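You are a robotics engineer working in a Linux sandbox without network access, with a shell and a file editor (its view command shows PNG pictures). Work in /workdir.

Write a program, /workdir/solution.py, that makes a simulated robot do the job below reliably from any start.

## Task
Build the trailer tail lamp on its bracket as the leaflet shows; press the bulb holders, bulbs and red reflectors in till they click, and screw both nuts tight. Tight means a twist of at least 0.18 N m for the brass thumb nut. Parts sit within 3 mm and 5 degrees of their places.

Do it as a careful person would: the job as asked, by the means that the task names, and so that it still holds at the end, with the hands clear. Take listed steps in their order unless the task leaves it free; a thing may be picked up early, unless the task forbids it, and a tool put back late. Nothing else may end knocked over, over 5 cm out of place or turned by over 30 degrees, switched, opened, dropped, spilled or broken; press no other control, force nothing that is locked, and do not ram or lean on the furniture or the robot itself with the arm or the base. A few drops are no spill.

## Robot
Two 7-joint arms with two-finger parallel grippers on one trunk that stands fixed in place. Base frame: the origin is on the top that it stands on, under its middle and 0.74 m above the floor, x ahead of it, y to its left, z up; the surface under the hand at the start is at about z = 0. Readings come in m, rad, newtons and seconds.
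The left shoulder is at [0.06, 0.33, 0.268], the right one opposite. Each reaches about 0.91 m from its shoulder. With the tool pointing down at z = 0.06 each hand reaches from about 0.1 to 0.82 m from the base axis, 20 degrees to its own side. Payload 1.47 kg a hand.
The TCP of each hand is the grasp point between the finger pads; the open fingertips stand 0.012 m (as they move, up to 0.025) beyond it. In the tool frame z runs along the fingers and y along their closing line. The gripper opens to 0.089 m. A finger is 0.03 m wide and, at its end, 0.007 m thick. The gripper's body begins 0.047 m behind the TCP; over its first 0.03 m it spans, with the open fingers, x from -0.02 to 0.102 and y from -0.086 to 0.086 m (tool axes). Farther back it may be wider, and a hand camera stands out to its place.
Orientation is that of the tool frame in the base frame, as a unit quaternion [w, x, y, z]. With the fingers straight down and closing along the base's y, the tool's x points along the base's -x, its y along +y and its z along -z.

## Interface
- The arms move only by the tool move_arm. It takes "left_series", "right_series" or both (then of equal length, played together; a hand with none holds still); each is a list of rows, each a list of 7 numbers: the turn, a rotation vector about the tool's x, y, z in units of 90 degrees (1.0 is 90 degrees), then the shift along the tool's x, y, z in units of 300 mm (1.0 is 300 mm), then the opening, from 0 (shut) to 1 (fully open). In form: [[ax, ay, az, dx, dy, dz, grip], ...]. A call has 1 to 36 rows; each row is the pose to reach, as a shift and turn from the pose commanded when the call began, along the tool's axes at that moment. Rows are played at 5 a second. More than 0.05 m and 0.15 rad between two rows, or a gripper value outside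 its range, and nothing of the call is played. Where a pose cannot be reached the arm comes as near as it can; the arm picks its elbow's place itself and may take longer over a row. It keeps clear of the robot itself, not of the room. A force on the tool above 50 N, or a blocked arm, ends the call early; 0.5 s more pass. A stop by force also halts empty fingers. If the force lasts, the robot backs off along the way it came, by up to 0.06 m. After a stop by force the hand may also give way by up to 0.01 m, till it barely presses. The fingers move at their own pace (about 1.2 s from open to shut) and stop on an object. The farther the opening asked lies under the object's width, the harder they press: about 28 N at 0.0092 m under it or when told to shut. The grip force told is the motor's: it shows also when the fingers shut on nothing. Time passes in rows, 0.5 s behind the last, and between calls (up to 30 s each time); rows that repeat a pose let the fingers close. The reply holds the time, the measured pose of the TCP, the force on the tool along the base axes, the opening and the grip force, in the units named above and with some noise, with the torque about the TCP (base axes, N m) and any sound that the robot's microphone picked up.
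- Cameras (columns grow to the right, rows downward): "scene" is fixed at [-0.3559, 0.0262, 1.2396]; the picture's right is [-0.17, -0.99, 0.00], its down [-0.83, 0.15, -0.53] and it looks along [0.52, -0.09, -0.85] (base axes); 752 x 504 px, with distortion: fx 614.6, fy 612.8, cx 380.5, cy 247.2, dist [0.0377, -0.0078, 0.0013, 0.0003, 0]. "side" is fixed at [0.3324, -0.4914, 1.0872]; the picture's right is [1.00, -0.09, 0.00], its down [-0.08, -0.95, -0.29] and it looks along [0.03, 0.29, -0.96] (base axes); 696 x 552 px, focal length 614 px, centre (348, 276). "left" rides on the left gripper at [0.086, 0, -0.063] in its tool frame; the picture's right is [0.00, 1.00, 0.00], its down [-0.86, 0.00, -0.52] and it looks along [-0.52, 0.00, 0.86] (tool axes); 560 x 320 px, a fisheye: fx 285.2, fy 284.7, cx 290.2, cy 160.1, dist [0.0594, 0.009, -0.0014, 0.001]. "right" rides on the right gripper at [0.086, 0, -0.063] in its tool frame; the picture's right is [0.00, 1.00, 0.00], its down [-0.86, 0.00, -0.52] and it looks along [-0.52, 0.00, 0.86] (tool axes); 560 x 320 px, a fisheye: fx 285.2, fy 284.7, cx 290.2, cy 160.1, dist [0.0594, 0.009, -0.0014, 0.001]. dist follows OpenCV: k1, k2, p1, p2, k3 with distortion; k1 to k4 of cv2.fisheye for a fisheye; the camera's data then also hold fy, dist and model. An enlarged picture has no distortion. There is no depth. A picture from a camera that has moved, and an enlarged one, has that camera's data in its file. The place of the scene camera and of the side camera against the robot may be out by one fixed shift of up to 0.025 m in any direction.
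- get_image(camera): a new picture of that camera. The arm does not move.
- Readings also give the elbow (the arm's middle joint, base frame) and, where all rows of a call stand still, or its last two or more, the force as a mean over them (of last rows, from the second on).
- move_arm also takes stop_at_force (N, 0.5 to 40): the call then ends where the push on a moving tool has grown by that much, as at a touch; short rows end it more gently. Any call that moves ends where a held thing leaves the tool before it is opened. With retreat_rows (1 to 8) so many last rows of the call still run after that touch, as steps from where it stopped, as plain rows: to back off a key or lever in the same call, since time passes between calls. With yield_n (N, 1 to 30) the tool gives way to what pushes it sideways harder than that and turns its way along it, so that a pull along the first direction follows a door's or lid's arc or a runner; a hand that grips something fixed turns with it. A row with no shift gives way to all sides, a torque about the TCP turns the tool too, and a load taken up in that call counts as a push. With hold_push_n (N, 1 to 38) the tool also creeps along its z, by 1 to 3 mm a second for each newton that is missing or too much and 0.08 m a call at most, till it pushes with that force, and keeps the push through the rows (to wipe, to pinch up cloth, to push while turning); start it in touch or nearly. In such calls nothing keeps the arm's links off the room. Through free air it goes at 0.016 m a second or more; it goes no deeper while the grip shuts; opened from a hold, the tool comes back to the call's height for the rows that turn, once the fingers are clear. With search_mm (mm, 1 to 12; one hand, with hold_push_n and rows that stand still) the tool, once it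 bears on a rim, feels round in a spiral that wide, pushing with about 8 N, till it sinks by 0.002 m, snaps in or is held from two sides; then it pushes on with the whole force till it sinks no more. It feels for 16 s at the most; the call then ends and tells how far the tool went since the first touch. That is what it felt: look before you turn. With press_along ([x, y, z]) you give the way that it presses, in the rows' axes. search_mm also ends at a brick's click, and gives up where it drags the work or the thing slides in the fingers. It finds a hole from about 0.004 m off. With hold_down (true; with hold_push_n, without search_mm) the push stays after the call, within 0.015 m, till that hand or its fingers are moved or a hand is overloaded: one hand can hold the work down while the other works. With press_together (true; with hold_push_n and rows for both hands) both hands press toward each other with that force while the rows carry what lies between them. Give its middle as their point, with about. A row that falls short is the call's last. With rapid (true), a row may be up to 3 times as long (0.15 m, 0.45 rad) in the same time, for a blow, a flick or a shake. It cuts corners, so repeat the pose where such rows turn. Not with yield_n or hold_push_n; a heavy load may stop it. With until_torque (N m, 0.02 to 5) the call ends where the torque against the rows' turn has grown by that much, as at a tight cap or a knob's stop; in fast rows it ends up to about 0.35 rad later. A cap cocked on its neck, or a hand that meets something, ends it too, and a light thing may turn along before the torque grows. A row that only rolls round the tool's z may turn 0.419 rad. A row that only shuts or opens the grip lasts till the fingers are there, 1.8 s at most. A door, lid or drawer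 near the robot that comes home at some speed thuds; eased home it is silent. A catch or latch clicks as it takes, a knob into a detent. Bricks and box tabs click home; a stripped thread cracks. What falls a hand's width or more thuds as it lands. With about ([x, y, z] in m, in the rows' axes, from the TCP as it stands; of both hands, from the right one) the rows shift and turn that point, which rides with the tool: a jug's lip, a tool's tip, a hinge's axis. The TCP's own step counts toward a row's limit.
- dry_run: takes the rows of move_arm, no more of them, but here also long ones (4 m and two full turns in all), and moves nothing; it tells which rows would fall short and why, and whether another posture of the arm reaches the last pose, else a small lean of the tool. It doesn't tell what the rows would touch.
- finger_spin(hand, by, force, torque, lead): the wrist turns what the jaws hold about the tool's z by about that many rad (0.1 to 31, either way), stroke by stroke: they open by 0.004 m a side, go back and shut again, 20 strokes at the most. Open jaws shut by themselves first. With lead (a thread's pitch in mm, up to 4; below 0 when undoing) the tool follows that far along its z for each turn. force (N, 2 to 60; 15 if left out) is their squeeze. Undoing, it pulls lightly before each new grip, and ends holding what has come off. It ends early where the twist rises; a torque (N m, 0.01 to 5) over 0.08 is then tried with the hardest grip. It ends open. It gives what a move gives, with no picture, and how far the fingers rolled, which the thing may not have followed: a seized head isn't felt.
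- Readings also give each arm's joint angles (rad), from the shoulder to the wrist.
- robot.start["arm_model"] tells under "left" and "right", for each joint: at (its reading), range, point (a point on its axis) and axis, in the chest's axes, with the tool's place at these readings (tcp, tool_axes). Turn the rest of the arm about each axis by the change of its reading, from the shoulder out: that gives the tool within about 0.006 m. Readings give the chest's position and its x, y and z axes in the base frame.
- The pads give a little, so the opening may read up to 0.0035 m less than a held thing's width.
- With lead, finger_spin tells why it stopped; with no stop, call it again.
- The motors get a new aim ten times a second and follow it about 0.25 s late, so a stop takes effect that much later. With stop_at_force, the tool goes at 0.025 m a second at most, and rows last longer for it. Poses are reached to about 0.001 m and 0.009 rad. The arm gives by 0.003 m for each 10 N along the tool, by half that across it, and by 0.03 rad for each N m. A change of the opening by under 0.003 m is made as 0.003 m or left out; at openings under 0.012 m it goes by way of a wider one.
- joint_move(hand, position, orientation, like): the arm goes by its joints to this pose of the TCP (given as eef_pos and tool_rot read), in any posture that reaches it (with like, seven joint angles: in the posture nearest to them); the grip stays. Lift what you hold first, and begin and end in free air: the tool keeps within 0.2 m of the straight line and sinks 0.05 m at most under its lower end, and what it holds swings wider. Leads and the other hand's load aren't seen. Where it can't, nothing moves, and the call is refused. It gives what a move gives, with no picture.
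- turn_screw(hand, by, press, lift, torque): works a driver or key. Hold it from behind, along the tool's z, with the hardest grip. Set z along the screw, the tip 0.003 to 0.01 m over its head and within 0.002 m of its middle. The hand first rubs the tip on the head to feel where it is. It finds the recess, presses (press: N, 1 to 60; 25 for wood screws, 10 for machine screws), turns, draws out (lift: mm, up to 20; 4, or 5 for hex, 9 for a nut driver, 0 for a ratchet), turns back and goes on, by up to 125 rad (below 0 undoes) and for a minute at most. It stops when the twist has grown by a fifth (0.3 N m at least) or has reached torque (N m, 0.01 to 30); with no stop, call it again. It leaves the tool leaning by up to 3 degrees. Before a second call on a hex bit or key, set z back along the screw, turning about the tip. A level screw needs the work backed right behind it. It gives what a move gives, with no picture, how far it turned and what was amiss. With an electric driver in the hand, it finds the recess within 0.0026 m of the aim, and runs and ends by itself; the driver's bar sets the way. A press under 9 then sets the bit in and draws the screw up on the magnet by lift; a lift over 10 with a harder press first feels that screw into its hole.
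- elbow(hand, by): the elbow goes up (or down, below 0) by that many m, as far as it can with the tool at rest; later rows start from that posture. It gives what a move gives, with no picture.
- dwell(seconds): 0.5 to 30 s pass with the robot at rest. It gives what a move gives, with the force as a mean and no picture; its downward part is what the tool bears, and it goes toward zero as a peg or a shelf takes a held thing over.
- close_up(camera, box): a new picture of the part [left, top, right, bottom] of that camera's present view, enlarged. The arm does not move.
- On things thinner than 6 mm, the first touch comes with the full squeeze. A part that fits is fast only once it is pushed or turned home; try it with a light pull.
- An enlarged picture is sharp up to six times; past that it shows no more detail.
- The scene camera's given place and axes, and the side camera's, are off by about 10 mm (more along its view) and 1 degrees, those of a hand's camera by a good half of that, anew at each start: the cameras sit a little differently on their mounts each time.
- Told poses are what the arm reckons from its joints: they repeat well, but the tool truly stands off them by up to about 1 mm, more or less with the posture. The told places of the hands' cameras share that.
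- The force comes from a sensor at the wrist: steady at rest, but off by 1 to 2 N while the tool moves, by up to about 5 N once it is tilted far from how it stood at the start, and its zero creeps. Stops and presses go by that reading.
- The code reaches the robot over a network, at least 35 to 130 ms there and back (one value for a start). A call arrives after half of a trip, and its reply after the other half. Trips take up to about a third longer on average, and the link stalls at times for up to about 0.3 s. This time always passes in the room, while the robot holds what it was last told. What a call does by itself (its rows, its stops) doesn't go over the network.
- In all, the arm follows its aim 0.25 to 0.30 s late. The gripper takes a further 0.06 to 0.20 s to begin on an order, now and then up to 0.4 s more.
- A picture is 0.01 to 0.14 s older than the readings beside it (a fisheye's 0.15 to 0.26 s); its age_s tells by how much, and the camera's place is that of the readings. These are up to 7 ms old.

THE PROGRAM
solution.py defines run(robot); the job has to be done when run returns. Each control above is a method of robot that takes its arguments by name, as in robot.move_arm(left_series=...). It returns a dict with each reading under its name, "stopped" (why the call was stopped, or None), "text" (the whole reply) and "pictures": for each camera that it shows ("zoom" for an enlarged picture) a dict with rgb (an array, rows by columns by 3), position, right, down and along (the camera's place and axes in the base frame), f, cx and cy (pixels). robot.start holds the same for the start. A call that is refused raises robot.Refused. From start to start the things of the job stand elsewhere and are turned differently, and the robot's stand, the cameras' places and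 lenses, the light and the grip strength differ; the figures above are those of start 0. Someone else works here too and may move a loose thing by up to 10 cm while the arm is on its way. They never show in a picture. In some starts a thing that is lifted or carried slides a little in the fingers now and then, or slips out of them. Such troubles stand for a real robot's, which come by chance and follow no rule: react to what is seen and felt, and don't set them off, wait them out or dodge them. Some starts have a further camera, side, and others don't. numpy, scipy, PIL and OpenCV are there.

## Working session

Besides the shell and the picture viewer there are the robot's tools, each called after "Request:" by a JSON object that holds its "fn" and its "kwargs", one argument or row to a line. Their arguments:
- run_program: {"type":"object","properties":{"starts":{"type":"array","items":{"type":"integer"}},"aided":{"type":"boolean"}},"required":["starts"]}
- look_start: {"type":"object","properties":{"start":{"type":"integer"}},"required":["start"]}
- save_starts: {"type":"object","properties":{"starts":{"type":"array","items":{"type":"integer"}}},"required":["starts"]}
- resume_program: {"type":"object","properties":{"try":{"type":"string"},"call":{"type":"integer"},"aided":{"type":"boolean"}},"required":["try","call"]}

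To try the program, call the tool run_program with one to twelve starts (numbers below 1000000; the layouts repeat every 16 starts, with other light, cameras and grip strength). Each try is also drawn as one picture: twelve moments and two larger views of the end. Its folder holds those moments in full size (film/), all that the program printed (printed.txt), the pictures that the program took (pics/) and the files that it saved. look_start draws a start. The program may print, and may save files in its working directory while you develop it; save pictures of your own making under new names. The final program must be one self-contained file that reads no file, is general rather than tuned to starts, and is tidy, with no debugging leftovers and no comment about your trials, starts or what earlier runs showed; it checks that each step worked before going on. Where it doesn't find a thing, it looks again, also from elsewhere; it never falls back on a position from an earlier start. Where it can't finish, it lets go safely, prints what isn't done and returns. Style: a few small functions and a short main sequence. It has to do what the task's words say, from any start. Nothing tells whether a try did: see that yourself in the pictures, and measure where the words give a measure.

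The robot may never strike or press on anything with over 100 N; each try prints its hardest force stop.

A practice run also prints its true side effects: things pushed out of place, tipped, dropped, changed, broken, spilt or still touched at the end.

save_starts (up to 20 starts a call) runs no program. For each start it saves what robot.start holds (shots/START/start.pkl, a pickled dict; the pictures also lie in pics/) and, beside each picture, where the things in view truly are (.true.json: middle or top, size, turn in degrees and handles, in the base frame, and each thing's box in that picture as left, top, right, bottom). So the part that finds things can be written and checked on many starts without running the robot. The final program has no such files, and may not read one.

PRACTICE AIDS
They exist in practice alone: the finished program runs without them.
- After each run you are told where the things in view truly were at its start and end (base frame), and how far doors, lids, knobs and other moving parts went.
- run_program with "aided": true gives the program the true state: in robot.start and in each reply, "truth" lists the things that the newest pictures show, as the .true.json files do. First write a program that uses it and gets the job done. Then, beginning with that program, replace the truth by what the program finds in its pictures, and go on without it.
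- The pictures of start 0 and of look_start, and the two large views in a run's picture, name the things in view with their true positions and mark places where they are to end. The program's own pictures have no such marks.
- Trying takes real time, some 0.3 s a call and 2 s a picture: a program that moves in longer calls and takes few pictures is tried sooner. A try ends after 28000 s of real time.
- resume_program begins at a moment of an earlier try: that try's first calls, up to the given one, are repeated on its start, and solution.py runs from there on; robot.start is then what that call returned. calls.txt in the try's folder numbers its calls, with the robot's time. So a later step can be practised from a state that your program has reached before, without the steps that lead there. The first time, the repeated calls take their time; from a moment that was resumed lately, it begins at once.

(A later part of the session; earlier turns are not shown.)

```bash
cd /workdir && cat src/40_looking.py src/50_shapes.py
```

```text
# ---------------------------------------------------------------- taking pictures

COLOURS = {  # ranges of hue, of saturation, of brightness against the table's and against that nearby
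    "red": ((-20, 14), (0.38, 2)), "orange": ((18, 41), (0.5, 2)), "brass": ((39, 62), (0.3, 2)), "blue": ((195, 235), (0.22, 2)),
    "wood": ((22, 46), (0.22, 0.66)), "plain": (None, (-1, 0.35)), "dark": (None, (-1, 0.35), (-1, 0.82)),
    "pale": (None, (-1, 0.25), (0.88, 9)), "white": (None, (-1, 0.28), (0.9, 9), (1.06, 9))}
TONES = ((-60, 300, 6), (0, 1, 0.12), (0, 2.5, 0.15), (0, 2.5, 0.1))  # the scales of these four, and how softly a range ends
CAMERA = Pose(np.array([0.086, 0.0, -0.063]), turn([0.0, -0.543, 0.0]) @ turn([0.0, 0.0, np.pi / 2]))


class View:
    """An enlarged picture from a hand's camera, round a point and some angle to each side of it."""

    def __init__(self, arm, point, angle):
        cell, lens = arm.cell, arm.cell.robot.start["pictures"][arm.name]
        x, y, z = (arm.pose @ CAMERA).inverse() @ point
        off = np.arctan2(np.hypot(x, y), z)
        middle = [lens["cx"], lens["cy"]] + lens["f"] * off * (1 + lens["dist"][0] * off ** 2) * unit(np.array([x, y]))
        size, half = np.array(lens["rgb"].shape[1::-1]), lens["f"] * angle * np.array([1.0, 0.6])
        middle = np.clip(middle, half, size - half)
        cell.call("dwell", seconds=0.5)
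        picture = cell.call("close_up", camera=arm.name, box=np.r_[middle - half, middle + half].astype(int).tolist())["pictures"]["zoom"]
        self.arm, self.point, self.rgb, self.f = arm, point, np.asarray(picture["rgb"], np.uint8), picture["f"]
        self.centre = np.array([picture["cx"], picture["cy"]]) - 0.5
        axes = np.array([picture["right"], picture["down"], picture["along"]]).T
        self.told, self.tool = Pose(np.array(picture["position"]), Rotation.from_matrix(axes).as_matrix()), arm.pose
        self.balls = np.concatenate([a.chain.balls(a.joints[None], hand_balls(a.opening)[a is arm:])[0] for a in cell.arms])
        self.develop()

    def develop(self):
        """Take out the colour cast, and scale the picture so that its grain has a slope of about one."""
        smooth = cv2.GaussianBlur(np.float32(self.rgb), (0, 0), 0.9)
        some = smooth[::4, ::4].reshape(-1, 3)
        grey = some[(np.ptp(some, axis=1) < 0.22 * some.max(1)) & (some.max(1) > 70)]
        smooth = smooth / np.median(grey if len(grey) > 100 else some + 1, 0)
        hue, saturation, brightness = cv2.split(cv2.cvtColor(smooth, cv2.COLOR_RGB2HSV))
        self.scale = self.f / np.linalg.norm(self.point - self.camera.p)
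        coarse = cv2.resize(np.uint8(np.clip(brightness * 100, 1, 255)), None, None, *[min(1.0, 200 / self.scale)] * 2, cv2.INTER_AREA)
        nearby = cv2.resize(np.float32(cv2.medianBlur(coarse, 17)), hue.shape[::-1]) / 100
        tones = (hue + 60) % 360 - 60, saturation, brightness, brightness / nearby
        self.tones = [np.uint8(np.clip((tone - low) / (high - low), 0, 1) * 255 + 0.5) for tone, (low, high, _) in zip(tones, TONES)]
        self.image = smooth / np.float32(0.004 + 2.5 * np.median(np.linalg.norm(np.gradient(smooth[::3], axis=1), axis=2)))

    @lru_cache(4)
    def colour(self, name):
        """For each pixel, how far it is of a colour (0 to 1). A mirror has none, but is "busy" with edges."""
        if name == "busy":
            return np.minimum(self.busy * np.float32(4 / 255), 1) * self.colour("plain")
        within = [cv2.LUT(tone, np.float32(np.clip(0.5 + (np.ptp(span) / 2 - np.abs(np.linspace(low, high, 256) - np.mean(span))) / soft, 0, 1)))
                  for tone, span, (low, high, soft) in zip(self.tones, COLOURS[name], TONES) if span]
        return np.min(within, 0)

    @cached_property
    def busy(self):
        return cv2.GaussianBlur(np.uint8(255) * (np.abs(self.grain(1.0)) > 0.4), (0, 0), 0.005 * self.scale)

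    @lru_cache(3)
    def grain(self, blur):
        """For each pixel, the doubled direction across the edges near it, as a complex number of size 0 to 1."""
        gx, gy = np.gradient(self.image, axis=(1, 0))
        xx, yy, xy = (cv2.GaussianBlur(np.einsum("ijk,ijk->ij", a, b), (0, 0), blur) for a, b in ((gx, gx), (gy, gy), (gx, gy)))
        return np.pad(((xx - yy + 2j * xy) / (xx + yy + 1.0))[1:-1, 1:-1], 1)

    @property
    def camera(self):
        return self.told @ self.arm.camera_error

    def pixels(self, points):
        local = self.camera.inverse() @ points
        return local[..., :2] / np.maximum(local[..., 2:], 1e-3) * self.f + self.centre

    def look_up(self, image, points, offsets=np.zeros((1, 3))):
        """The values of an image at each point plus each offset."""
        camera = self.camera
        x, y, z = np.float32(camera.inverse() @ points).T[:, :, None] + np.float32(offsets @ camera.R).T[:, None]
        scale, (cx, cy) = np.float32(self.f) / np.maximum(z, 1e-3), np.float32(self.centre + 0.5)
        height, width = image.shape
        return image.take(np.int32(np.clip(y * scale + cy, 0, height - 1)) * width + np.int32(np.clip(x * scale + cx, 0, width - 1)))

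    def rays(self, pixels):
        return np.c_[(pixels - self.centre) / self.f, np.ones(len(pixels))] @ self.camera.R.T

    def sees(self, points, blocks=(), margin=0.0):
        """Which points are in the picture and hidden neither by the robot nor by the blocks."""
        pixels, eye = self.pixels(points), self.camera.p
        seen = ((pixels > 2) & (pixels < np.array(self.rgb.shape[1::-1]) - 3)).all(1)
        seen[seen] = ~balls_hide(self.balls + [0, 0, 0, margin / 3], eye, points[seen])
        for b in [*self.arm.cell.own, *blocks]:
            seen[seen] = ~b.hides(eye, points[seen], margin)
        return seen


def viewpoints(arm, point, distance, slant, yaws):
    """Clear postures from which the arm's camera sees a point, each with a cost."""
    sight = CAMERA.R @ unit(np.array([0.0, -0.12, 1.0]))
    tools = [downward([0, 0, 0], yaw, lean) for yaw in yaws for lean in (-0.35, 0.0, 0.3, 0.6, 0.9, 1.2)]
    tools = [t.shifted(point - t @ (CAMERA.p + sight * distance)) for t in tools]
    q, k = arm.postures(tools, (0.0, 0.7, -0.7))
    if not len(q):
        return []
    carried, blocks = arm.carried(), arm.cell.own + arm.cell.blocks()
    clear = (arm.clearance(q, carried) > ON_THE_WAY + [0.01, 0.01, 0.01]).all(1)
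    found = []
    for posture, tool, balls in zip(q[clear], np.array(tools)[k[clear]], arm.chain.balls(q, carried[1:])[clear]):
        eye, spots = tool @ CAMERA.p, point + np.r_[level(around(4)) * 0.02, [UP * 0]] + UP * 0.045
        hidden = np.any([balls_hide(balls, eye, spots)] + [b.hides(eye, spots) for b in blocks], 0).mean()
        cost = 3 * hidden + 2 * abs(np.arccos(unit(eye - point)[2]) - slant) + 0.7 * arm.resting
        found.append((cost + 0.1 * arm.distance(posture[None])[0] + 0.7 * arm.awkwardness(posture[None])[0], arm, posture))
    return found


def look_at(arms, point, distance, angle, slant=0.3, yaws=around(12), whim=0.0):
    """Take a picture of a point from some distance; with a whim, from a less obvious side."""
    found = [f for arm in arms for f in viewpoints(arm, point, distance, slant, yaws)]
    found.sort(key=lambda f: f[0] + whim * f[1].cell.random.random())
    for _, arm, posture in found[:4]:
        if arm.travel(posture, tries=1):
            return View(arm, point, angle)
    return None


# ---------------------------------------------------------------- what the things look like (sizes in mm)

MM = 0.001


def ring(radius, z, x=0.0, y=0.0, sides=48):
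    return (level(np.linspace(0, 2 * np.pi, sides + 1)) * radius + [x, y, z]) * MM


def oblong(xs, ys, z):
    return np.array([[xs[i], ys[j], z] for i, j in ((0, 0), (1, 0), (1, 1), (0, 1), (0, 0))]) * MM


def dots(line, step):
    """Evenly spaced points on a line of straight legs, each with the line's direction: (n, 6)."""
    legs = np.diff(line, axis=0)
    ends = np.cumsum(np.linalg.norm(legs, axis=1))
    count = max(int(ends[-1] / step), min(len(legs) * 3, 14))
    at = (np.arange(count) + 0.5) * ends[-1] / count
    k = np.searchsorted(ends, at)
    return np.c_[line[k + 1] - unit(legs[k]) * (ends[k] - at)[:, None], unit(legs[k])]


class Shape:
    """A thing in its own frame, put together from turned bodies, boxes, holes, lines and spots of colour."""

    def __init__(self, step):
        self.step, self.bodies, self.solids, self.holes, self.paint, self.under_paint = step * MM, [], [], [], {}, {}
        self.marks, self.skin = np.zeros((0, 6)), np.zeros((0, 3))

    def lines(self, *lines):
        self.marks = np.vstack([self.marks] + [dots(line, self.step) for line in lines])
        return self

    def turned(self, *profile, x=0.0, y=0.0, outline=True):
        """A convex body round an upright axis, from its profile of (radius, height) pairs."""
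        self.bodies += [np.vstack([ring(r, z, x, y)[1:] for r, z in profile])] * outline
        self.skin = np.vstack([self.skin] + [ring(r, z, x, y, 8)[1:] for r, z in (profile[0], max(profile), profile[-1])])
        self.solids += [post(np.array([x, y, z0]) * MM, min(r0, r1) * MM, (z1 - z0) * MM) for (r0, z0), (r1, z1) in zip(profile, profile[1:])]
        return self

    def box(self, xs, ys, zs, edges=True, frame=upright([0, 0, 0])):
        rims = [frame @ oblong(xs, ys, z) for z in zs]
        self.solids.append(block(frame, *np.array([xs, ys, zs]) * MM))
        self.skin = np.vstack([self.skin] + [np.r_[rim[1:], dots(rim, 0.025)[:, :3]] for rim in rims])
        return self.lines(*rims[zs[1] - zs[0] < 5:]) if edges else self

    def hole(self, radius, top, bottom, x=0.0, y=0.0, narrows_to=None):
        self.holes.append((np.array([x, y, top]) * MM, radius * MM, dots(ring(narrows_to or radius, bottom, x, y), self.step)))
        return self.lines(ring(radius, top, x, y))

    def painted(self, colour, *spots, underneath=False):
        (self.under_paint if underneath else self.paint)[colour] = np.vstack(spots)
        return self

    def edges(self, eye):
        """The edges that show from an eye point: points on them and their directions."""
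        found = [self.marks]
        for cloud in self.bodies:
            sight = unit(cloud.mean(0) - eye)
            flat = (cloud - eye) @ np.linalg.svd(sight[None])[2][1:].T / ((cloud - eye) @ sight)[:, None]
            hull = cv2.convexHull(np.float32(flat), returnPoints=False)[:, 0]
            found.append(dots(cloud[np.r_[hull, hull[0]]], self.step))
        exits = [f[:, :3] for f in found]
        for middle, radius, far_rim in self.holes:
            mouth = eye + (far_rim[:, :3] - eye) * ((middle[2] - eye[2]) / (far_rim[:, 2:3] - eye[2]))
            inside = (np.linalg.norm(mouth - middle, axis=1) < radius - 0.0005) & (eye[2] > middle[2])
            found.append(far_rim[inside])
            exits.append(mouth[inside])
        found, exits = np.vstack(found), np.vstack(exits)
        end_on = np.abs((unit(found[:, :3] - eye) * found[:, 3:]).sum(1)) > 0.85
        found = found[~np.any([end_on] + [solid.hides(eye, exits, -0.0001) for solid in self.solids], 0)]
        return found[:, :3], found[:, 3:]

    def spots(self, eye):
        """Its spots by colour, less those that a body of its main colour hides from an eye point."""
        (colour, main), *others = (self.under_paint if self.under_paint and eye[2] < 0 else self.paint).items()
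        bodies = [solid for solid in self.solids if solid.distance(main).min() < -0.001]
        shown = {name: spots[sum(body.hides(eye, spots) for body in bodies) + np.zeros(len(spots)) == 0] for name, spots in others}
        return {colour: main, **{name: spots for name, spots in shown.items() if len(spots)}}

    @cached_property
    def middle(self):
        return (self.skin.min(0) + self.skin.max(0)) / 2

    def blocks(self, pose):
        return [Block(pose @ solid.pose, solid.half, solid.radius) for solid in self.solids]

    def balls(self, pose):
        return np.c_[pose @ self.skin, np.full(len(self.skin), 0.002)]


SOCKETS, STUDS, PEG_LINE, PLATE_TOP = (-62, 0, 62), (-120, 120), -66, 4


def bracket_shape():
    shape = Shape(5).box((-160, 160), (-93.3, 47), (0, PLATE_TOP)).box((-140, 140), (-30, 30), (PLATE_TOP, 14))
    for x in SOCKETS:
        shape.hole(9.5, 14, PLATE_TOP, x).lines(oblong((x - 20, x + 20), (-52, -40), PLATE_TOP))
    for x in STUDS:
        shape.turned((4, 14), (4, 69), (3, 70), x=x).lines(ring(3, 70, x))
        shape.turned((8, PLATE_TOP), (8, 10), (7, 11), x=x, y=PEG_LINE)
    shape.painted("dark", *[oblong((-x, x), (-18, 18), 14)[1:] for x in (31, 100)])
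    shape.painted("pale", oblong((-95, 95), (-84, 39), PLATE_TOP)[1:], oblong((-150, 150), (-84, 0), PLATE_TOP)[1:])
    return shape.painted("orange", ring(2, PLATE_TOP, -62, -46, 2)).painted("red", ring(2, PLATE_TOP, 0, -46, 2))


def strip_shape(colour, height, window, stud_hole):
    shape = Shape(5).box((-140, 140), (-30, 30), (0, height))
    for x, radius in [(x, window) for x in SOCKETS] + [(x, stud_hole) for x in STUDS]:
        shape.hole(radius, height, 0, x)
    return shape.painted(colour, *[oblong((-x, x), (-20, 20), height)[1:] for x in (31, 93, 130)])


def holder_shape(colour):
    shape = Shape(2).turned((8, 0), (8, 11.3)).turned((12, 11.3), (12, 27.5), (11.5, 28)).hole(7.8, 28, 16.2)
    return shape.painted(colour, ring(9.8, 27, sides=8), ring(9, 18, sides=4))


def cup_shape():
    shape = Shape(3).turned((25.5, 0), (25.5, 26), outline=False).lines(ring(25.6, 26)).hole(23.2, 26, 2.8, narrows_to=12.4)
    return shape.lines(ring(25, 0), ring(12.4, 0)).painted("busy", ring(23, 26, sides=8))


def lens_shape(colour):
    shape = Shape(3.5).turned((21, 0), (21, 7)).lines(ring(19.3, 0)).turned((25.5, 7), (25.5, 8.6))
    shape.turned((21.7, 8.6), (21.7, 26.3), (18.4, 32.8), (12.4, 37), (4, 38))
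    shape.painted(colour, ring(22.5 if colour == "white" else 16, 4, sides=12), underneath=True)
    return shape.painted(colour, ring(17, 26, sides=8), ring(8, 30, sides=3))


def bulb_shape(colour):
    shape = Shape(2).turned((6.5, 0), (7.2, 1.5), (7.2, 17), outline=False)
    shape.turned((9.4, 17), (9.4, 37.7), (8.6, 40), (5.6, 42.3), (2, 43))
    shape.lines(ring(6.9, 1), *[ring(9.5, z) for z in (17, 22, 24.7, 29, 31.7)])
    shape.painted(colour, *[np.array([[-6, y, z] for y in (-4, 0, 4)]) * MM for z in (19.5, 35, 38)])
    return shape.painted("plain", ring(3, 7, sides=4))


def washer_shape():
    return Shape(2).turned((11, 0), (11, 3)).hole(4.4, 3, 0).painted("white", ring(7.8, 3, sides=10))


def nut_shape():
    shape = Shape(2).turned((8, 0), (8, 5)).turned((12.8, 5), (12.8, 18)).lines(ring(4.2, 0), ring(12.8, 5), ring(12.8, 18))
    return shape.hole(4.2, 18, 0).painted("brass", ring(9.5, 15, sides=10))


def reflector_shape():
    shape = Shape(3).turned((20, 0), (20, 12), (17, 13.6), (4, 14.2)).lines(ring(20, 9.8), ring(8.3, 0))
    shape.painted("red", ring(5.5, 0, sides=4), underneath=True).painted("plain", ring(14, 0, sides=8), underneath=True)
    return shape.painted("red", ring(14, 13.6, sides=8), ring(6, 14, sides=3))


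def rack_shape():
    shape = Shape(4).box((-50, 50), (-20, 70), (0, 6)).box((-50, 50), (30, 66), (6, 18))
    for x in (-35, 0, 35):
        shape.lines(ring(8.5, 18, x, 48))
    for x in (-25, 25):
        shape.turned((5.5, 6), (5.5, 17), x=x, outline=False)
    return shape.painted("wood", oblong((-43, 43), (-13, 20), 6)[1:], oblong((-18, 18), (37, 60), 18)[1:], oblong((0, 0), (-12, 12), 6)[1:3])


def rest_shape():
    shape = Shape(4).box((-83, 83), (-9, 9), (0, 4)).box((-94, -83), (-22, 22), (0, 12)).box((83, 94), (-22, 22), (0, 12))
    return shape.painted("wood", oblong((-60, 60), (-3, 3), 4)[1:], oblong((-88, 88), (-15, 15), 10)[1:], np.zeros((1, 3)))


def leaflet_shape():
    sheet = Pose(UP * 0.003, turn([np.pi / 3, 0, 0]))
    shape = Shape(8).box((-212, 212), (0, 301), (-2, 0), frame=sheet).box((-212, 212), (0, 160), (0, 3), edges=False)
    shape.lines(*[sheet @ oblong((-x, x), (95, y), 0) for x, y in ((203, 183), (101.5, 271))], sheet @ oblong((0, 101.5), (7, 95), 0))
    shape.painted("dark", sheet @ (np.array([[52, 140, 0], [52, 55, 0], [150, 61, 0], [-152, 225, 0], [-150, 50, 0]]) * MM))
    return shape.painted("pale", *[sheet @ oblong((-x, x), (14, y), 0)[1:] for x, y in ((195, 110), (95, 195), (10, 103))])


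def tape_shape():
    return Shape(5).turned((55, 0), (55, 48)).lines(ring(55, 48), ring(39, 48)).painted("red", ring(47, 48, sides=12))


def can_shape():
    return Shape(5).turned((53, 0), (53, 125)).lines(ring(53, 125)).painted("busy", ring(48, 125, sides=12))


class Grip:
    """How wide a part is along a frame's y, between which heights, and how low the fingers may reach: at its seat, and ever."""

    def __init__(self, width, band, lowest=0, ever=-1000, frame=upright([0, 0, 0])):
        self.width, self.band, self.lowest, self.ever, self.frame = width * MM, np.array(band) * MM, lowest * MM, ever * MM, frame


def by_its_ends(length):
    return Grip(length, (-6, 6), frame=Pose(UP * length / 2 * MM, turn([np.pi / 2, 0, 0])))


@dataclass(eq=False)
class Kind:
    """A sort of thing: its shape, the turns that make it look different, how it is gripped and how it is laid out."""
    name: str
    shape: Shape
    yaws: tuple = (0.0,)
    grip: Grip = None
    spare_grip: Grip = None
    stance: Pose = field(default_factory=lambda: upright([0, 0, 0]))
    tilts: tuple = (np.pi / 2,)  # at which it can lie

    @property
    def round(self):
        return all(solid.radius for solid in self.shape.solids)

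    @property
    def flat(self):
        width, _, height = np.ptp(self.shape.skin, axis=0)
        return height < 0.2 * width

    def alike(self, pose, count):
        """The poses in which it would look the same and have the same side down; so many for a round thing."""
        return [pose.spun(a) for a in around(1 if lies(pose) else count if self.round else 2)]

    def turned(self, pose, by):
        """A pose turned about the thing's middle, in its own axes."""
        return pose @ Pose(self.shape.middle, turn(by)) @ Pose(-self.shape.middle)

    def resting(self, tilt):
        """Its pose on the bench when it is tipped over by an angle."""
        pose = Pose(np.zeros(3), turn([0, tilt, 0]))
        return pose.shifted(-(pose @ self.shape.middle) * [1, 1, 0] - UP * (pose @ self.shape.skin)[:, 2].min())


LAMP_COLOURS = ("orange", "red", "white")
LYING = Pose(np.array([-21.5, 0, 9.5]) * MM, turn([0, np.pi / 2, 0]))
BRACKET = Kind("bracket", bracket_shape(), around(120))
LEAFLET = Kind("leaflet", leaflet_shape(), around(90))
RACK = Kind("rack", rack_shape(), around(48))
REST = Kind("gasket's rest", rest_shape(), around(72)[:36])
TAPE = Kind("tape", tape_shape())
CAN = Kind("can", can_shape())
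GASKET = Kind("gasket", strip_shape("blue", 4, 13, 5), around(120)[:60], Grip(60, (0, 4), -3), stance=upright([0, 0, 0.012]))
COVER = Kind("cover", strip_shape("dark", 34, 23, 5), around(120)[:60], Grip(60, (0, 34), 12))
HOLDERS = [Kind(f"{c} holder", holder_shape(c), grip=Grip(24, (10, 28), 16), spare_grip=by_its_ends(28)) for c in LAMP_COLOURS]
BULBS = [Kind(f"{c} bulb", bulb_shape(c), around(24), Grip(19, (17, 38), 26.5), by_its_ends(43), LYING) for c in LAMP_COLOURS]
LENSES = [Kind(f"{c} lens", lens_shape(c), grip=Grip(43, (10, 28), 12, 11), spare_grip=Grip(51, (6, 9.5)), tilts=(1.77, 2.25, 2.75)) for c in LAMP_COLOURS]
CUP = Kind("cup", cup_shape(), grip=Grip(51, (0, 26), 10))
WASHER = Kind("washer", washer_shape(), grip=Grip(22, (0, 3), -2.5), stance=upright([0, 0, 0.018]))
NUT = Kind("nut", nut_shape(), grip=Grip(26, (5, 18), 6), spare_grip=by_its_ends(18))
REFLECTOR = Kind("reflector", reflector_shape(), grip=Grip(40, (0, 12), 1.4))
```

```bash
cd /workdir && cat src/60_seeing.py src/70_world.py
```

```text
# ---------------------------------------------------------------- finding shapes in pictures

def sample(image, pixels):
    pixels = np.float32(pixels)
    return cv2.remap(image, pixels[..., 0], pixels[..., 1], cv2.INTER_LINEAR, borderMode=cv2.BORDER_REPLICATE)


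def match_edges(view, shape, pose, reach, blocks):
    """The picture's edge next to each visible edge point of the shape, up to some metres off.

    Gives the points, the normal of the plane through the eye and that edge, and how clear the edge is (0 to 1).
    """
    eye = view.camera.p
    points, directions = shape.edges(pose.inverse() @ eye)
    points, directions = pose @ points, directions @ pose.R.T
    seen = view.sees(points, blocks, 0.001)
    points, directions = points[seen], directions[seen]
    if not len(points):
        return points, points, np.zeros(0), 0.0
    at = view.pixels(points)
    along = unit(view.pixels(points + 1e-4 * directions) - at)
    across = along[:, ::-1] * [1, -1]
    span = np.maximum(reach * view.f / np.linalg.norm(points - eye, axis=1), 1.2)
    steps = np.linspace(-1.2, 1.2, 2 * int(min(span.max(), 20)) + 9)
    spots = at[:, None] + (span[:, None] * steps)[..., None] * across[:, None]
    slope, stray = (np.linalg.norm(sample(view.image, spots + way) - sample(view.image, spots - way), axis=2) / 2
                    for way in (across[:, None], along[:, None]))
    clear = np.clip((slope ** 2 - 4 * stray ** 2) / (slope ** 2 + 1.0), 0.0, 1.0)
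    a, b, c = slope[:, :-2], slope[:, 1:-1], slope[:, 2:]
    clear = clear[:, 1:-1] * ((b >= a) & (b > c))
    best = np.arange(len(at)), np.argmax(clear * b ** 0.3 * np.exp(-steps[1:-1] ** 2), 1)
    shift = steps[1:-1][best[1]] + (steps[1] - steps[0]) * np.clip(0.5 * (a - c)[best] / np.minimum((a - 2 * b + c)[best], -1e-9), -1, 1)
    found = at + (span * shift)[:, None] * across
    return points, unit(np.cross(view.rays(found), view.rays(found + along))), clear[best], seen.mean()


def fit(views, shape, pose, spread, reaches, blocks=(), axes=np.eye(3)):
    """Move a shape till its edges lie on those in the views. The spread tells how far it may be off: shifts and turns along the axes."""
    start, change, stiffness = pose, np.zeros(6), np.diag(np.array(spread) ** -2.0)
    for reach in reaches:
        terms = []
        for view in views:
            points, normals, clear, _ = match_edges(view, shape, pose, reach, blocks)
            sight = points - view.camera.p
            terms.append((np.c_[normals @ axes, np.cross(points - pose.p, normals) @ axes], (sight * normals).sum(1),
                          clear * min(1.0, 60 / (len(clear) + 1)), 0.25 * np.maximum(reach, 1.5 * np.linalg.norm(sight, axis=1) / view.f)))
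        rows, misses, weights, noises = (np.concatenate(x) for x in zip(*terms))
        step = np.zeros(6)
        for width in (4.0, 2.0, 1.5, 1.0, 1.0):
            w = weights / (noises ** 2 + ((misses + rows @ step) / width) ** 2)
            step = -np.linalg.solve((rows.T * w) @ rows + stiffness, (rows.T * w) @ misses + stiffness @ change)
        change += step
        pose = start.nudged(np.r_[axes @ change[:3], axes @ change[3:]])
    return pose


def likeness(view, shape, pose, blocks=()):
    """How well the picture shows the shape in this pose (0 to 1), and what share of it is in sight."""
    _, _, clear, share = match_edges(view, shape, pose, 0.2 * shape.step, blocks)
    colours = [1.0]
    for colour, spots in shape.spots(pose.inverse() @ view.camera.p).items():
        spots = (pose @ spots)[view.sees(pose @ spots, blocks)]
        colours.append(view.look_up(view.colour(colour), spots).mean() if len(spots) else 0.5)
    return (clear.mean() * min(1.0, 0.25 + min(colours)) if share else 0.0), share


def coloured_rays(view, colour, size, stride):
    """Rays down to where the picture shows a colour, and edges within some distance; each falls by one."""
    wide = int(size * view.scale) + 1
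    patch = cv2.dilate(view.colour(colour), np.ones((2 * stride + 1,) * 2)) > 0.5
    patch &= cv2.blur(np.abs(view.grain(1.0)), (wide, wide)) > 0.12
    rays = view.rays(np.argwhere(patch[::stride, ::stride])[:, ::-1] * stride)
    rays = rays[unit(rays)[:, 2] < -0.45]
    return rays / -rays[:, 2:]


def guesses(view, shape, stance, yaws, blocks, count, within, floors=()):
    """Rough poses for a thing that rests in a stance on the bench or on a floor: where its colours and edges suit the picture."""
    (colour, main), eye = next(iter(shape.spots(stance.inverse() @ UP).items())), view.camera.p
    size, stride = np.ptp(shape.skin, axis=0).max(), max(1, round(0.9 * shape.step * view.scale))
    anchor = main[np.argmin(np.linalg.norm(main - main.mean(0), axis=1))]
    rays, fall = coloured_rays(view, colour, min(2 * size, 0.11), stride), eye[2] - (stance @ anchor)[2]
    spots = eye + rays * fall
    for floor in sorted(floors, key=lambda b: b.top):
        higher = eye + rays * (fall - max(0.0, floor.top - (stance @ shape.skin)[:, 2].min()))
        spots = np.where(floor.under(higher)[:, None], higher, spots)
    spots = spots[within.distance(spots) < 0]
    spots, found, chosen = spots[view.sees(spots, blocks)], [], []
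    for yaw in yaws:
        pose = upright([0, 0, 0], yaw) @ stance
        pose, good, paint = pose.shifted(-(pose @ anchor)), spots, np.ones(len(spots))
        for name, places in shape.spots(pose.inverse() @ UP).items():
            paint = np.minimum(paint, view.look_up(view.colour(name), good, pose @ places).mean(1))
            good, paint = good[paint > 0.45], paint[paint > 0.45]
        tiles = np.floor(good[:, :2] / (size + 0.04)) @ [1, 1000]
        for tile in np.unique(tiles):
            here, middle = good[tiles == tile], good[tiles == tile].mean(0)
            points, directions = (x[::1 + len(x) // 70] @ pose.R.T for x in shape.edges(pose.shifted(middle).inverse() @ eye))
            along = unit(np.subtract(*view.pixels(points + pose.p + middle + [1e-4 * directions, 0 * directions]))) @ [1, -1j]
            edges = (view.look_up(view.grain(0.5 * stride), here, points + pose.p) @ np.complex64(-along ** 2)).real / (len(points) + 1)
            score = edges * np.minimum(1.0, 0.25 + paint[tiles == tile])
            for _ in range(2):
                k = np.argmax(score)
                found.append((score[k], pose.shifted(here[k])))
                score[np.linalg.norm(here - here[k], axis=1) < min(0.6 * size, 0.02)] = 0.0
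    for score, pose in sorted(found, key=lambda f: -f[0]):
        if score > 0.25 and len(chosen) < count and all(np.abs(pose @ shape.skin - p @ shape.skin).max() > 3 * shape.step for p in chosen):
            chosen.append(pose)
    return chosen


# ---------------------------------------------------------------- knowing where everything is

SURE, HUNCH = 0.55, 0.3  # the likeness from which a thing counts as seen, or as worth a closer look
FURNITURE = [GASKET, COVER, RACK, TAPE, CAN]
SMALL_PARTS = [*HOLDERS, *BULBS, *LENSES, CUP, CUP, CUP, NUT, NUT, REFLECTOR, REFLECTOR]


@dataclass(eq=False)
class Part:
    """One thing on the bench. It has no pose while it is in a hand or not found."""
    kind: Kind
    pose: Pose = None
    last_seen: np.ndarray = None
    seat: Pose = None
    handled: bool = False
    fast: bool = False
    fitted: bool = False

    def __str__(self):
        return self.kind.name

    @property
    def middle(self):
        return self.pose @ self.kind.shape.middle

    def lose(self):
        self.last_seen, self.pose = self.middle if self.pose else self.last_seen, None

    def stances(self):
        """The ways in which it may rest, each with the turns to try. Once handled, it may have fallen over.

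        A cup is not looked for on its side: there its mirror shows too little of it.
        """
        kind = self.kind
        if not self.handled:
            return [(kind.stance, kind.yaws)]
        if kind.flat:
            return [(kind.stance, kind.yaws), (kind.resting(0), kind.yaws)]
        return [(kind.resting(0), (0,)), (kind.resting(np.pi), (0,))] + [(kind.resting(t), around(24)) for t in kind.tilts if kind is not CUP]

    def guesses(self, view, blocks, within):
        """Rough poses for it in a view. Once handled, it may be on top of something."""
        floors = [b for b in blocks if self.handled and not b.radius]
        return [pose for stance, yaws in self.stances() for pose in guesses(view, self.kind.shape, stance, yaws, blocks, 4, within, floors)]


def first(cell, kind):
    return next(part for part in cell.parts if part.kind is kind)


def bench(cell):
    return block(cell.lamp, (-0.66, 0.66), (-0.42, 0.42), (-1, 1))


def squared(kind, pose):
    """The pose with a slight tilt taken out; a round thing that lies is rolled till its y is level."""
    axis = pose.R[:, 2]
    if np.sin(pose.tilt) < 0.05:
        return Pose(pose.p, turn(np.cross(axis, UP * np.sign(axis[2]))) @ pose.R)
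    side = unit(np.cross(UP, axis))
    return Pose(pose.p, np.array([np.cross(side, axis), side, axis]).T) if kind.round and lies(pose) else pose


def ground_under(blocks, points):
    """The height of the highest of the blocks that lies under any of the points, or else of the bench."""
    return max([0.0, *[b.top for b in blocks if np.any(b.under(points) & (b.top < points[..., 2] + 0.003))]])


def grounded(cell, part, pose):
    """The pose set right down on what is under the part, or on its stand, where it is nearly there."""
    low, stand = ((p @ part.kind.shape.skin)[:, 2].min() for p in (pose, part.kind.stance))
    ground = ground_under(cell.blocks([part]), pose @ part.kind.shape.middle)
    return next((pose.shifted(UP * (z - low)) for z in (max(stand, ground), ground) if abs(z - low) < 0.005), pose)


def examine(views, kind, pose, blocks, aside=0.01, height=0.001, tilt=0.005):
    """Fit a thing from a pose that may be off by so much. Gives how well the views show it there, and its pose."""
    shape, standing = kind.shape, np.sin(pose.tilt) < 0.05
    spread = [aside, aside, height, *[tilt if standing else 0.06] * 2, 1e-4 if standing and kind.round else 20 * aside]
    pose = fit(views, shape, pose, spread, shape.step * np.array([1.5, 1.2, 0.8, 0.5, 0.3, 0.2]), blocks)
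    each = [fit([view], shape, pose, [0.001] * 3 + [0.003] * 3, [0.001, 0.0005], blocks) for view in views] if views[1:] else [pose]
    scores, shares = np.array([likeness(view, shape, own, blocks) for view, own in zip(views, each)]).T
    weights = (shares / [np.linalg.norm(view.camera.p - pose.p) for view in views]) ** 2 + 1e-9
    return np.average(scores, weights=weights) * min(1.0, shares.max() / 0.6), squared(kind, pose)


def recognise(cell, views, kinds, within):
    """Give places to the missing things of some kinds, the clearest first; doubtful ones are kept as hunches."""
    blocks, found, checked = cell.blocks(), [], []
    missing = [part for part in cell.parts if part.kind in kinds and not part.pose and all(arm.load is not part for arm in cell.arms)]
    for view, part in itertools.product(views, {(part.kind, part.handled): part for part in missing}.values()):
        poses = filter(None, [*part.guesses(view, blocks, within), part.seat])
        found += [(*examine([view], part.kind, pose, blocks), part.kind, view) for pose in poses]
    for score, pose, kind, view in sorted(found, key=lambda f: -f[0]):
        if score > HUNCH and all(k is not kind or np.linalg.norm(p.p - pose.p) > 2 * kind.shape.step for _, p, k in checked):
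            near = [v for v in views if v is view or np.linalg.norm(v.camera.p - pose.p) < 0.55]
            checked.append((*examine(near, kind, pose, blocks), kind))
    for score, pose, kind in sorted(checked, key=lambda f: -f[0]):
        part, middle = next((part for part in missing if part.kind is kind and not part.pose), None), pose @ kind.shape.middle
        seated = part and part.seat and np.linalg.norm(pose.p - part.seat.p) < 0.006
        if seated or part and within.distance(middle) < 0 < gap(np.r_[middle, 0.001][None], cell.own + cell.blocks()):
            if score > SURE + 0.08 * bool(seated):
                part.pose = pose
            elif score > HUNCH:
                cell.hunches.append((score, kind, middle))


def take_stock(cell, views):
    """Find what is missing in the views: large things first, as they hide the small ones."""
    recognise(cell, views, [LEAFLET], block(cell.lamp, (-0.4, 0.4), (0.1, 0.42), (0, 0.3)))
    recognise(cell, views, FURNITURE, bench(cell))
    rack, rest, gasket = (first(cell, kind) for kind in (RACK, REST, GASKET))
    if gasket.pose and not gasket.handled and not rest.pose:
        rest.pose = gasket.pose @ GASKET.stance.inverse()
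    views = [view for view in views if np.linalg.norm(view.camera.p - view.point) < 0.6]
    if rack.pose:
        recognise(cell, views, [WASHER], block(rack.pose, (-0.045, 0.045), (-0.02, 0.02), (0, 0.03)))
    recognise(cell, views, SMALL_PARTS + [part.kind for part in cell.parts if part.handled], bench(cell))
    if first(cell, LEAFLET).pose:
        cell.keep_out.pop("leaflet", None)
    if all(first(cell, kind).pose for kind in (TAPE, CAN)):
        cell.keep_out.pop("unseen", None)


def update(cell, view):
    """Forget the places of loose things that a view shows to be gone, and find what is missing in it."""
    for part in cell.parts:
        if part.pose and not part.fitted and (part.kind.grip or part.kind is REST):
            blocks = cell.blocks([part])
            if view.sees(part.pose @ part.kind.shape.skin, blocks).mean() > 0.8 and examine([view], part.kind, part.pose, blocks)[0] < HUNCH:
                part.lose()
                part.handled = True
    take_stock(cell, [view])


def places_to_look(cell, part):
    """Where to look for a part, from how far and how widely: at hunches, where it was last seen, and all over."""
    points = cell.lamp @ grid((-0.54, 0.54), (-0.3, 0.3), 0.18)
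    start = cell.lamp.p if part.last_seen is None else part.last_seen * [1, 1, 0]
    points = [start] * 2 + sorted(points[points[:, 0] > -0.2], key=lambda point: np.linalg.norm(point - start))
    size = np.ptp(part.kind.shape.skin, axis=0).max()
    for point in points * 2:
        for _ in range(3):
            hunches = [h for h in cell.hunches if h[1] is part.kind and gap(np.r_[h[2], 0][None], cell.blocks()) > 0]
            if hunches:
                place = max(hunches, key=lambda h: h[0])[2]
                yield place * [1, 1, 0], 0.22 + 0.6 * size, 0.25 + size
                cell.hunches = [h for h in cell.hunches if h[1] is not part.kind or np.linalg.norm(h[2] - place) > 0.03]
        yield point, 0.3 + 0.4 * size, 0.55


def look_for(cell, part):
    """Take new pictures, from changing sides, till a missing part shows."""
    for count, (point, distance, angle) in enumerate(places_to_look(cell, part)):
        if part.pose:
            return
        view = look_at(cell.arms, point, distance, angle, whim=min(2.0, 0.7 * count))
        if view:
            update(cell, view)
    if not part.pose:
        raise Stuck(f"the {part} is nowhere to be seen")


def bracket_in(view, yaws, within):
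    """How well a view shows the bracket and in what pose, with a camera that may sit askew on the hand."""
    shape, reaches = BRACKET.shape, np.array([8, 8, 5, 3, 2, 1, 0.6]) * MM
    poses = [fit([view], shape, guess, [0.02, 0.02, 0.01, 0.02, 0.02, 0.05], reaches) for guess in guesses(view, shape, BRACKET.stance, yaws, (), 3, within)]
    return max([(np.prod(likeness(view, shape, pose)), pose) for pose in poses], key=lambda f: f[0], default=(0.0, None))


def find_bracket(cell):
    """Look over the bench from high up, with either arm and in several directions, till the bracket shows."""
    cell.keep_out = {"unseen": block(upright([0, 0, 0]), (-2, 2), (-2, 2), (0, 0.27))}
    arms, views = sorted(cell.arms, key=lambda arm: abs(arm.pose.p[1])), []
    for arm in arms:
        arm.rest, arm.camera_error = None, Pose(np.zeros(3))
    for inward, lean in ((0.45, 0.6), (0.2, 0.75), (0.6, 0.35), (0.0, 0.5)):
        for arm in arms + arms[:1]:
            bearing = -inward * np.sign(arm.chain.shoulder[1])
            lookout = downward(arm.chain.shoulder * [1, 1, 0] + level(bearing) * 0.27 + UP * 0.44, bearing, lean)
            for posture in arm.postures([lookout], (0.0,))[0]:
                if np.linalg.norm(arm.pose.p - lookout.p) > 0.02:
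                    arm.travel(posture, tries=3)
        views += [View(arm, arm.pose @ CAMERA @ [0, -0.05, 1], 0.75) for arm in arms]
        score, pose = max((bracket_in(view, BRACKET.yaws, post([0, 0, -1], 0.9, 2)) for view in views[-2:]), key=lambda f: f[0])
        if score > SURE:
            return upright(pose.p * [1, 1, 0], pose.yaw), views
    raise Trouble("the bracket is nowhere to be seen")


def calibrate(arm, views, lamp):
    """Work out from pictures of the bracket how the camera sits on the hand; gives the bracket's pose, or None."""
    points, sightings = BRACKET.shape.skin, []
    for view in views:
        if view.arm is arm and view.sees(lamp @ points).mean() > 0.6:
            score, pose = bracket_in(view, lamp.yaw + np.array([-0.04, 0.0, 0.04]), post(lamp.p - UP, 0.09, 2))
            if score > 0.8 * SURE:
                shown = points[view.sees(pose @ points)]
                sightings.append((view, shown, view.pixels(pose @ shown)))

    def misses(x):
        arm.camera_error, pose = Pose(x[3:6], turn(x[6:])), upright([x[0], x[1], 0], x[2])
        return np.concatenate([x[3:] * 20] + [(view.pixels(pose @ shown) - seen).ravel() for view, shown, seen in sightings])

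    sides = np.array([unit(view.tool.R[:2, 0]) for view, _, _ in sightings])
    if len(sides) < 3 or (sides @ sides.T).min() > 0.3:
        return None
    x = least_squares(misses, np.r_[lamp.p[:2], lamp.yaw, np.zeros(6)], loss="soft_l1", x_scale=0.01).x
    return upright([x[0], x[1], 0], x[2]) if np.median(np.abs(misses(x))) < 1.5 else None


def look_round(arm, lamp, offset):
    """Pictures of the bracket from three sides."""
    sides = around(3)[:, None] + offset + [-0.6, -0.2, 0.2, 0.6]
    return list(filter(None, [look_at([arm], lamp @ [0, -0.02, 0], 0.3, 0.55, 0.45, yaws) for yaws in sides]))


def lookout_points(cell):
    """Points on the bench whose surroundings together cover it."""
    points = [[u, v if abs(u) > 0.3 else min(v, 0.1), 0] for u in (-0.45, -0.16, 0.16, 0.45) for v in (-0.32, -0.05, 0.22)]
    return [point for point in cell.lamp @ points if point[0] > -0.2]


def survey(cell):
    """Find the bracket, calibrate both cameras on it, and find everything else."""
    lamp, views = find_bracket(cell)
    cell.lamp = lamp
    cell.parts = [Part(BRACKET, lamp)] + [Part(kind) for kind in [LEAFLET, REST, *FURNITURE, *SMALL_PARTS, WASHER, WASHER]]
    cell.keep_out = {"wall": block(lamp, (-2, 2), (0.39, 1), (0, 2)), "unseen": block(lamp, (-2, 2), (-2, 2), (0, 0.13)),
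                     "leaflet": block(lamp, (-0.3, 0.3), (0.17, 0.4), (0, 0.29))}
    for arm in cell.arms:
        arm.choose_rest()
    found = []
    for arm in cell.arms:
        points = [point for point in lookout_points(cell) if (point[1] > 0) == (arm.name == "left")]
        views += look_round(arm, lamp, 0.0) + list(filter(None, [look_at([arm], point, 0.42, 0.55, 0.35) for point in points]))
        found.append(calibrate(arm, views, lamp) or calibrate(arm, views + look_round(arm, lamp, 1.0), lamp))
        if not found[-1]:
            raise Trouble(f"the {arm.name} camera does not agree with itself on the bracket")
    left, right = found
    cell.lamp = cell.parts[0].pose = upright((left.p + right.p) * [0.5, 0.5, 0], heading(left.R[:, 0] + right.R[:, 0]))
    take_stock(cell, views)
    for part in cell.parts:
        if part.kind is not REST:
            look_for(cell, part)
```

```bash
cd /workdir && cat src/80_planning.py
```

```text
# ---------------------------------------------------------------- choosing how to move a part

HOVER = 0.07


def slant(tool):
    return np.pi - tool.tilt


def backed(tool, way):
    """A tool pose drawn back along the fingers."""
    return raised(tool, way) if slant(tool) < 0.1 else tool.shifted(-way * tool.R[:, 2])


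def floor_under(kind, pose, blocks=()):
    """The part's pose above the lowest level that the fingertips may reach beside it."""
    skin = pose @ kind.shape.skin
    margin = min(0.002, np.ptp(skin[:, 2]) / 10)
    return pose.shifted(-UP * max(ground_under(blocks, skin) + margin, skin[:, 2].min() + min(kind.grip.lowest, margin)))


def holds(grip, floors):
    """Tool poses in a part's frame that grip it well and keep the fingertips above the floors, each with a cost."""
    line, length = np.linspace(*grip.band, 24)[:, None] * UP, np.ptp(grip.band)
    offsets = grid((-0.012, 0.012), (-0.015, 0.028), 0.0005)[:, [0, 2, 1]]
    for lean in around(32)[:17]:
        axes = downward([0, 0, 0], 0, lean).R
        tips = line.mean(0) + offsets @ axes.T
        corners = tips[:, None] + oblong((-15, 15), np.array([-1, 1]) * (grip.width / MM / 2 + 12), 0)[1:] @ axes.T
        clear = np.all([(floor @ grip.frame @ corners)[..., 2].min(1) > -1e-6 for floor in floors], 0)
        clear &= corners[..., 2].min(1) - 0.05 * max(0.0, axes[2, 2]) > grip.ever
        across, _, ahead = np.moveaxis((line - tips[:, None]) @ axes, -1, 0)
        covered = length * ((np.abs(across) < 0.013) & (ahead < -0.0005)).mean(1) * clear
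        merit = covered + clear * (0.05 * offsets[:, 2] - 0.1 * np.abs(offsets[:, 0]))
        best = np.argmax(merit)
        for k in {best, *[np.argmax(merit - 9 * np.abs(offsets[:, 0] - x)) for x in (-0.009, 0.0, 0.009)]}:
            if covered[k] > min(0.004, 0.33 * length):
                hold = grip.frame @ Pose(tips[k] - tip_reach(grip.width) * axes[:, 2], axes)
                cost = max(0.0, 1 - covered[k] / min(length, 0.012)) + 20 * abs(offsets[k, 0]) + 0.8 * (k != best)
                yield from [(cost, hold), (cost, hold.spun(np.pi))]


def reach(arm, tools, back, openings, but):
    """At which of the tool poses an arm can work, coming from back(tool): numbers, costs, and postures back there."""
    hand = np.concatenate([hand_balls(opening) for opening in openings])
    hand[hand[:, 3] > 0.01, 3] += 0.003
    q, numbers = arm.postures(tools)
    deep, least, backs = q, np.ones((len(q), 3)), [back(tool).p - tool.p for tool in tools]
    for share in (0.0, 0.1, 0.4, 1.0):
        if not len(q):
            break
        q, true = arm.chain.solve([tools[k].shifted(share * backs[k]) for k in numbers], q)
        room = arm.clearance(q, hand, but)
        true &= (room > [0.0003, 0.001, -0.0005]).all(1) & (np.abs(q - deep).max(1) < 1.0)
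        q, deep, numbers, least = q[true], deep[true], numbers[true], np.minimum(least, room if share else 1.0)[true]
    tight = np.clip(1 - least[:, :2] / [0.007, 0.02], 0, 1) ** 2 @ [1.5, 1.0]
    return numbers, tight + np.maximum(arm.awkwardness(deep), arm.awkwardness(q)), q


@dataclass
class Taking:
    """One way for an arm to take a part: the tool in the part's frame as the fingers close (grab), and after (hold)."""
    cost: float
    arm: Arm
    part: Part
    grab: Pose
    hold: Pose
    width: float
    opening: float

    @cached_property
    def approaches(self):
        """The poses of the part that the arm can take it in, with costs and the postures to come from."""
        sources = self.part.kind.alike(self.part.pose, 24)
        tools = [source @ self.grab for source in sources]
        numbers, costs, postures = reach(self.arm, tools, lambda tool: backed(tool, HOVER), (self.opening, self.width), [self.part])
        return [sources[k] for k in numbers], costs, postures


@dataclass
class Plan(Taking):
    """One pick and place: the part's poses at both ends, and the arm's postures above them."""
    source: Pose
    target: Pose
    above_source: np.ndarray
    above_target: np.ndarray


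def grips(part):
    """Grips for a part, each with a cost, a twist and a height to keep off the floor.

    One that lies may be taken aslant, as the fingers turn it straight; one that fell among things, with the very tips.
    """
    kind, straight = part.kind, np.zeros(3)
    for cost, grip in [(0.0, kind.grip)] + [(1.5, kind.spare_grip)] * bool(kind.spare_grip):
        yield from [(cost, grip, straight, 0.0)] + [(cost + 1.5, grip, straight, 0.007)] * part.handled
    if kind.round and lies(part.pose):
        for skew, roll in ((0, 0.2), (0, -0.2), (0.2, 0), (-0.2, 0), (0.35, 0), (-0.35, 0), (0.5, 0), (-0.5, 0)):
            yield 0.5 + 3 * abs(roll) + 12 * skew ** 2, kind.grip, np.array([skew, 0, roll]), 0.0


def takings(cell, part, stance, floor, steepest, whim):
    """The ways to take a part so that it can be put down in a stance, the best first."""
    shape, found = part.kind.shape, []
    for extra, grip, twist, height in grips(part):
        aslant = part.kind.turned(Pose(np.zeros(3)), twist)
        pose, room = part.pose @ aslant, grip.width + 0.8 * np.ptp(shape.skin[:, 2]) * abs(twist[0])
        for cost, hold in holds(grip, [floor_under(part.kind, pose, cell.blocks([part])).shifted(-UP * height), floor]):
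            slants, grazing = (slant(pose @ hold), slant(stance @ hold)), max(0.0, 0.6 + (pose @ hold @ CAMERA).R[2, 2])
            if slants[0] < 1.25 and slants[1] < steepest:
                cost += extra + slants[0] ** 2 + (1.25 * slants[1] / steepest) ** 2 + 3 * grazing * part.handled
                found += [Taking(cost + narrow + 0.3 * arm.resting + whim * cell.random.random(), arm, part, aslant @ hold, hold, grip.width, room + play)
                          for narrow, play in ((0.0, 0.018), (0.7, 0.009)) for arm in cell.arms]
    return sorted(found, key=lambda taking: taking.cost)


def plan_move(ways, targets, extra, rise, whim):
    """The best way to bring a part to one of the target poses, or None."""
    best = None
    for way in ways:
        if best and way.cost > best.cost - 0.25:
            break
        (sources, taking, start), arm, random = way.approaches, way.arm, way.arm.cell.random
        if sources:
            tools = [target @ way.hold for target in targets]
            k, placing, end = reach(arm, tools, lambda tool: raised(tool, rise), (way.width + 0.009,), [way.part])
            total = way.cost + taking[:, None] + placing + extra[k] + 0.06 * np.linalg.norm((start[:, None] - end) * JOINT_WEIGHTS, axis=2)
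            total += whim * random.random((len(sources), 1)) + whim * random.random(len(k))
            if len(k) and (not best or total.min() < best.cost):
                a, b = np.unravel_index(np.argmin(total), total.shape)
                best = Plan(total[a, b], arm, way.part, way.grab, way.hold, way.width, way.opening, sources[a], targets[k[b]], start[a], end[b])
    return best


def plan_fitting(cell, part, step, whim):
    """A move straight to the part's seat, or None."""
    targets = part.kind.alike(step.seat(cell.lamp).shifted(UP * step.play), 48)
    ways = takings(cell, part, targets[0], upright([0, 0, -part.kind.grip.lowest]), 0.62, whim)
    return plan_move(ways, targets, np.zeros(len(targets)), max(step.entry + 0.025, 0.055), whim)


def free_spots(cell, part, seat):
    """Open places on the bench, near the part and easy for an arm that can also work at the seat; with costs."""
    spots = cell.lamp @ grid((-0.58, 0.58), (-0.33, 0.33), 0.02)
    size = np.ptp(part.kind.shape.skin, axis=0).max() / 2
    room = gap(np.c_[spots, np.full(len(spots), size)][:, None], [*cell.own, *cell.blocks([part]), *cell.keep_out.values()])
    reaches = [np.linalg.norm(np.r_[[seat.p], spots][:, :2] - arm.chain.shoulder[:2], axis=1) for arm in cell.arms]
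    awkward = np.maximum(np.abs(np.array(reaches) - 0.46) - 0.17, 0)
    cost = 8 * (awkward[:, 1:] + awkward[:, :1]).min(0) + 20 * np.maximum(0, 0.06 - room) + 100 * (room < 0.012)
    cost += 10 * np.maximum(0, 0.2 - spots[:, 0]) + 1.5 * np.linalg.norm(spots - (part.middle if part.pose else seat.p), axis=1) + np.linalg.norm(spots - seat.p, axis=1)
    for _ in range(24):
        k = np.argmin(cost)
        if cost[k] < 100:
            yield spots[k], cost[k]
        cost[np.linalg.norm(spots - spots[k], axis=1) < 0.07] = np.inf


def hard_to_raise(cell, pose):
    """A cost for a lying part whose top points where a leaning hand would have little room or reach."""
    wrist = pose.p + 0.2 * (pose.R[:, 2] + UP)
    off = min(abs(np.hypot(*(wrist - arm.chain.shoulder)[:2]) - 0.44) for arm in cell.arms)
    return 8 * max(0.0, off - 0.08) + 30 * (0.1 - gap(np.r_[wrist, 0.05][None], cell.own + cell.blocks()))


def plan_via(cell, part, step, whim, tilts):
    """The first of the moves that bring a part to its seat by way of open places, where it rests at the given tilts; or None."""
    if not tilts:
        return plan_fitting(cell, part, step, whim)
    spots, stance = list(free_spots(cell, part, step.seat(cell.lamp))), part.kind.resting(tilts[0])
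    ways = takings(cell, part, stance, floor_under(part.kind, stance), 1.25, whim)
    for group in [spots[k:k + 4] for k in range(0, len(spots), 4)]:
        targets = [upright(spot, yaw) @ stance for spot, _ in group for yaw in around(12)]
        costs = np.repeat([cost for _, cost in group], 12) + [hard_to_raise(cell, target) if tilts[0] else 0.0 for target in targets]
        plan = plan_move(ways, targets, costs, 0.06, whim)
        if plan:
            here, part.pose = part.pose, plan.target
            onward, part.pose = plan_via(cell, part, step, 0.0, tilts[1:]), here
            if onward:
                return plan
    return None


def plan_next(cell, part, step, whim):
    """The next move for a part, and whether it leads to the seat. One that has fallen over is righted in stages."""
    stages = [tilt for tilt in (0.0, part.kind.tilts[0], np.pi) if tilt < part.pose.tilt + 0.8]
    for count in range(len(stages) + 1):
        plan = plan_via(cell, part, step, whim, stages[:count][::-1])
        if plan:
            return plan, count == 0
    part.lose()
    raise Trouble(f"no arm can take the {part} from where it seems to lie")
```

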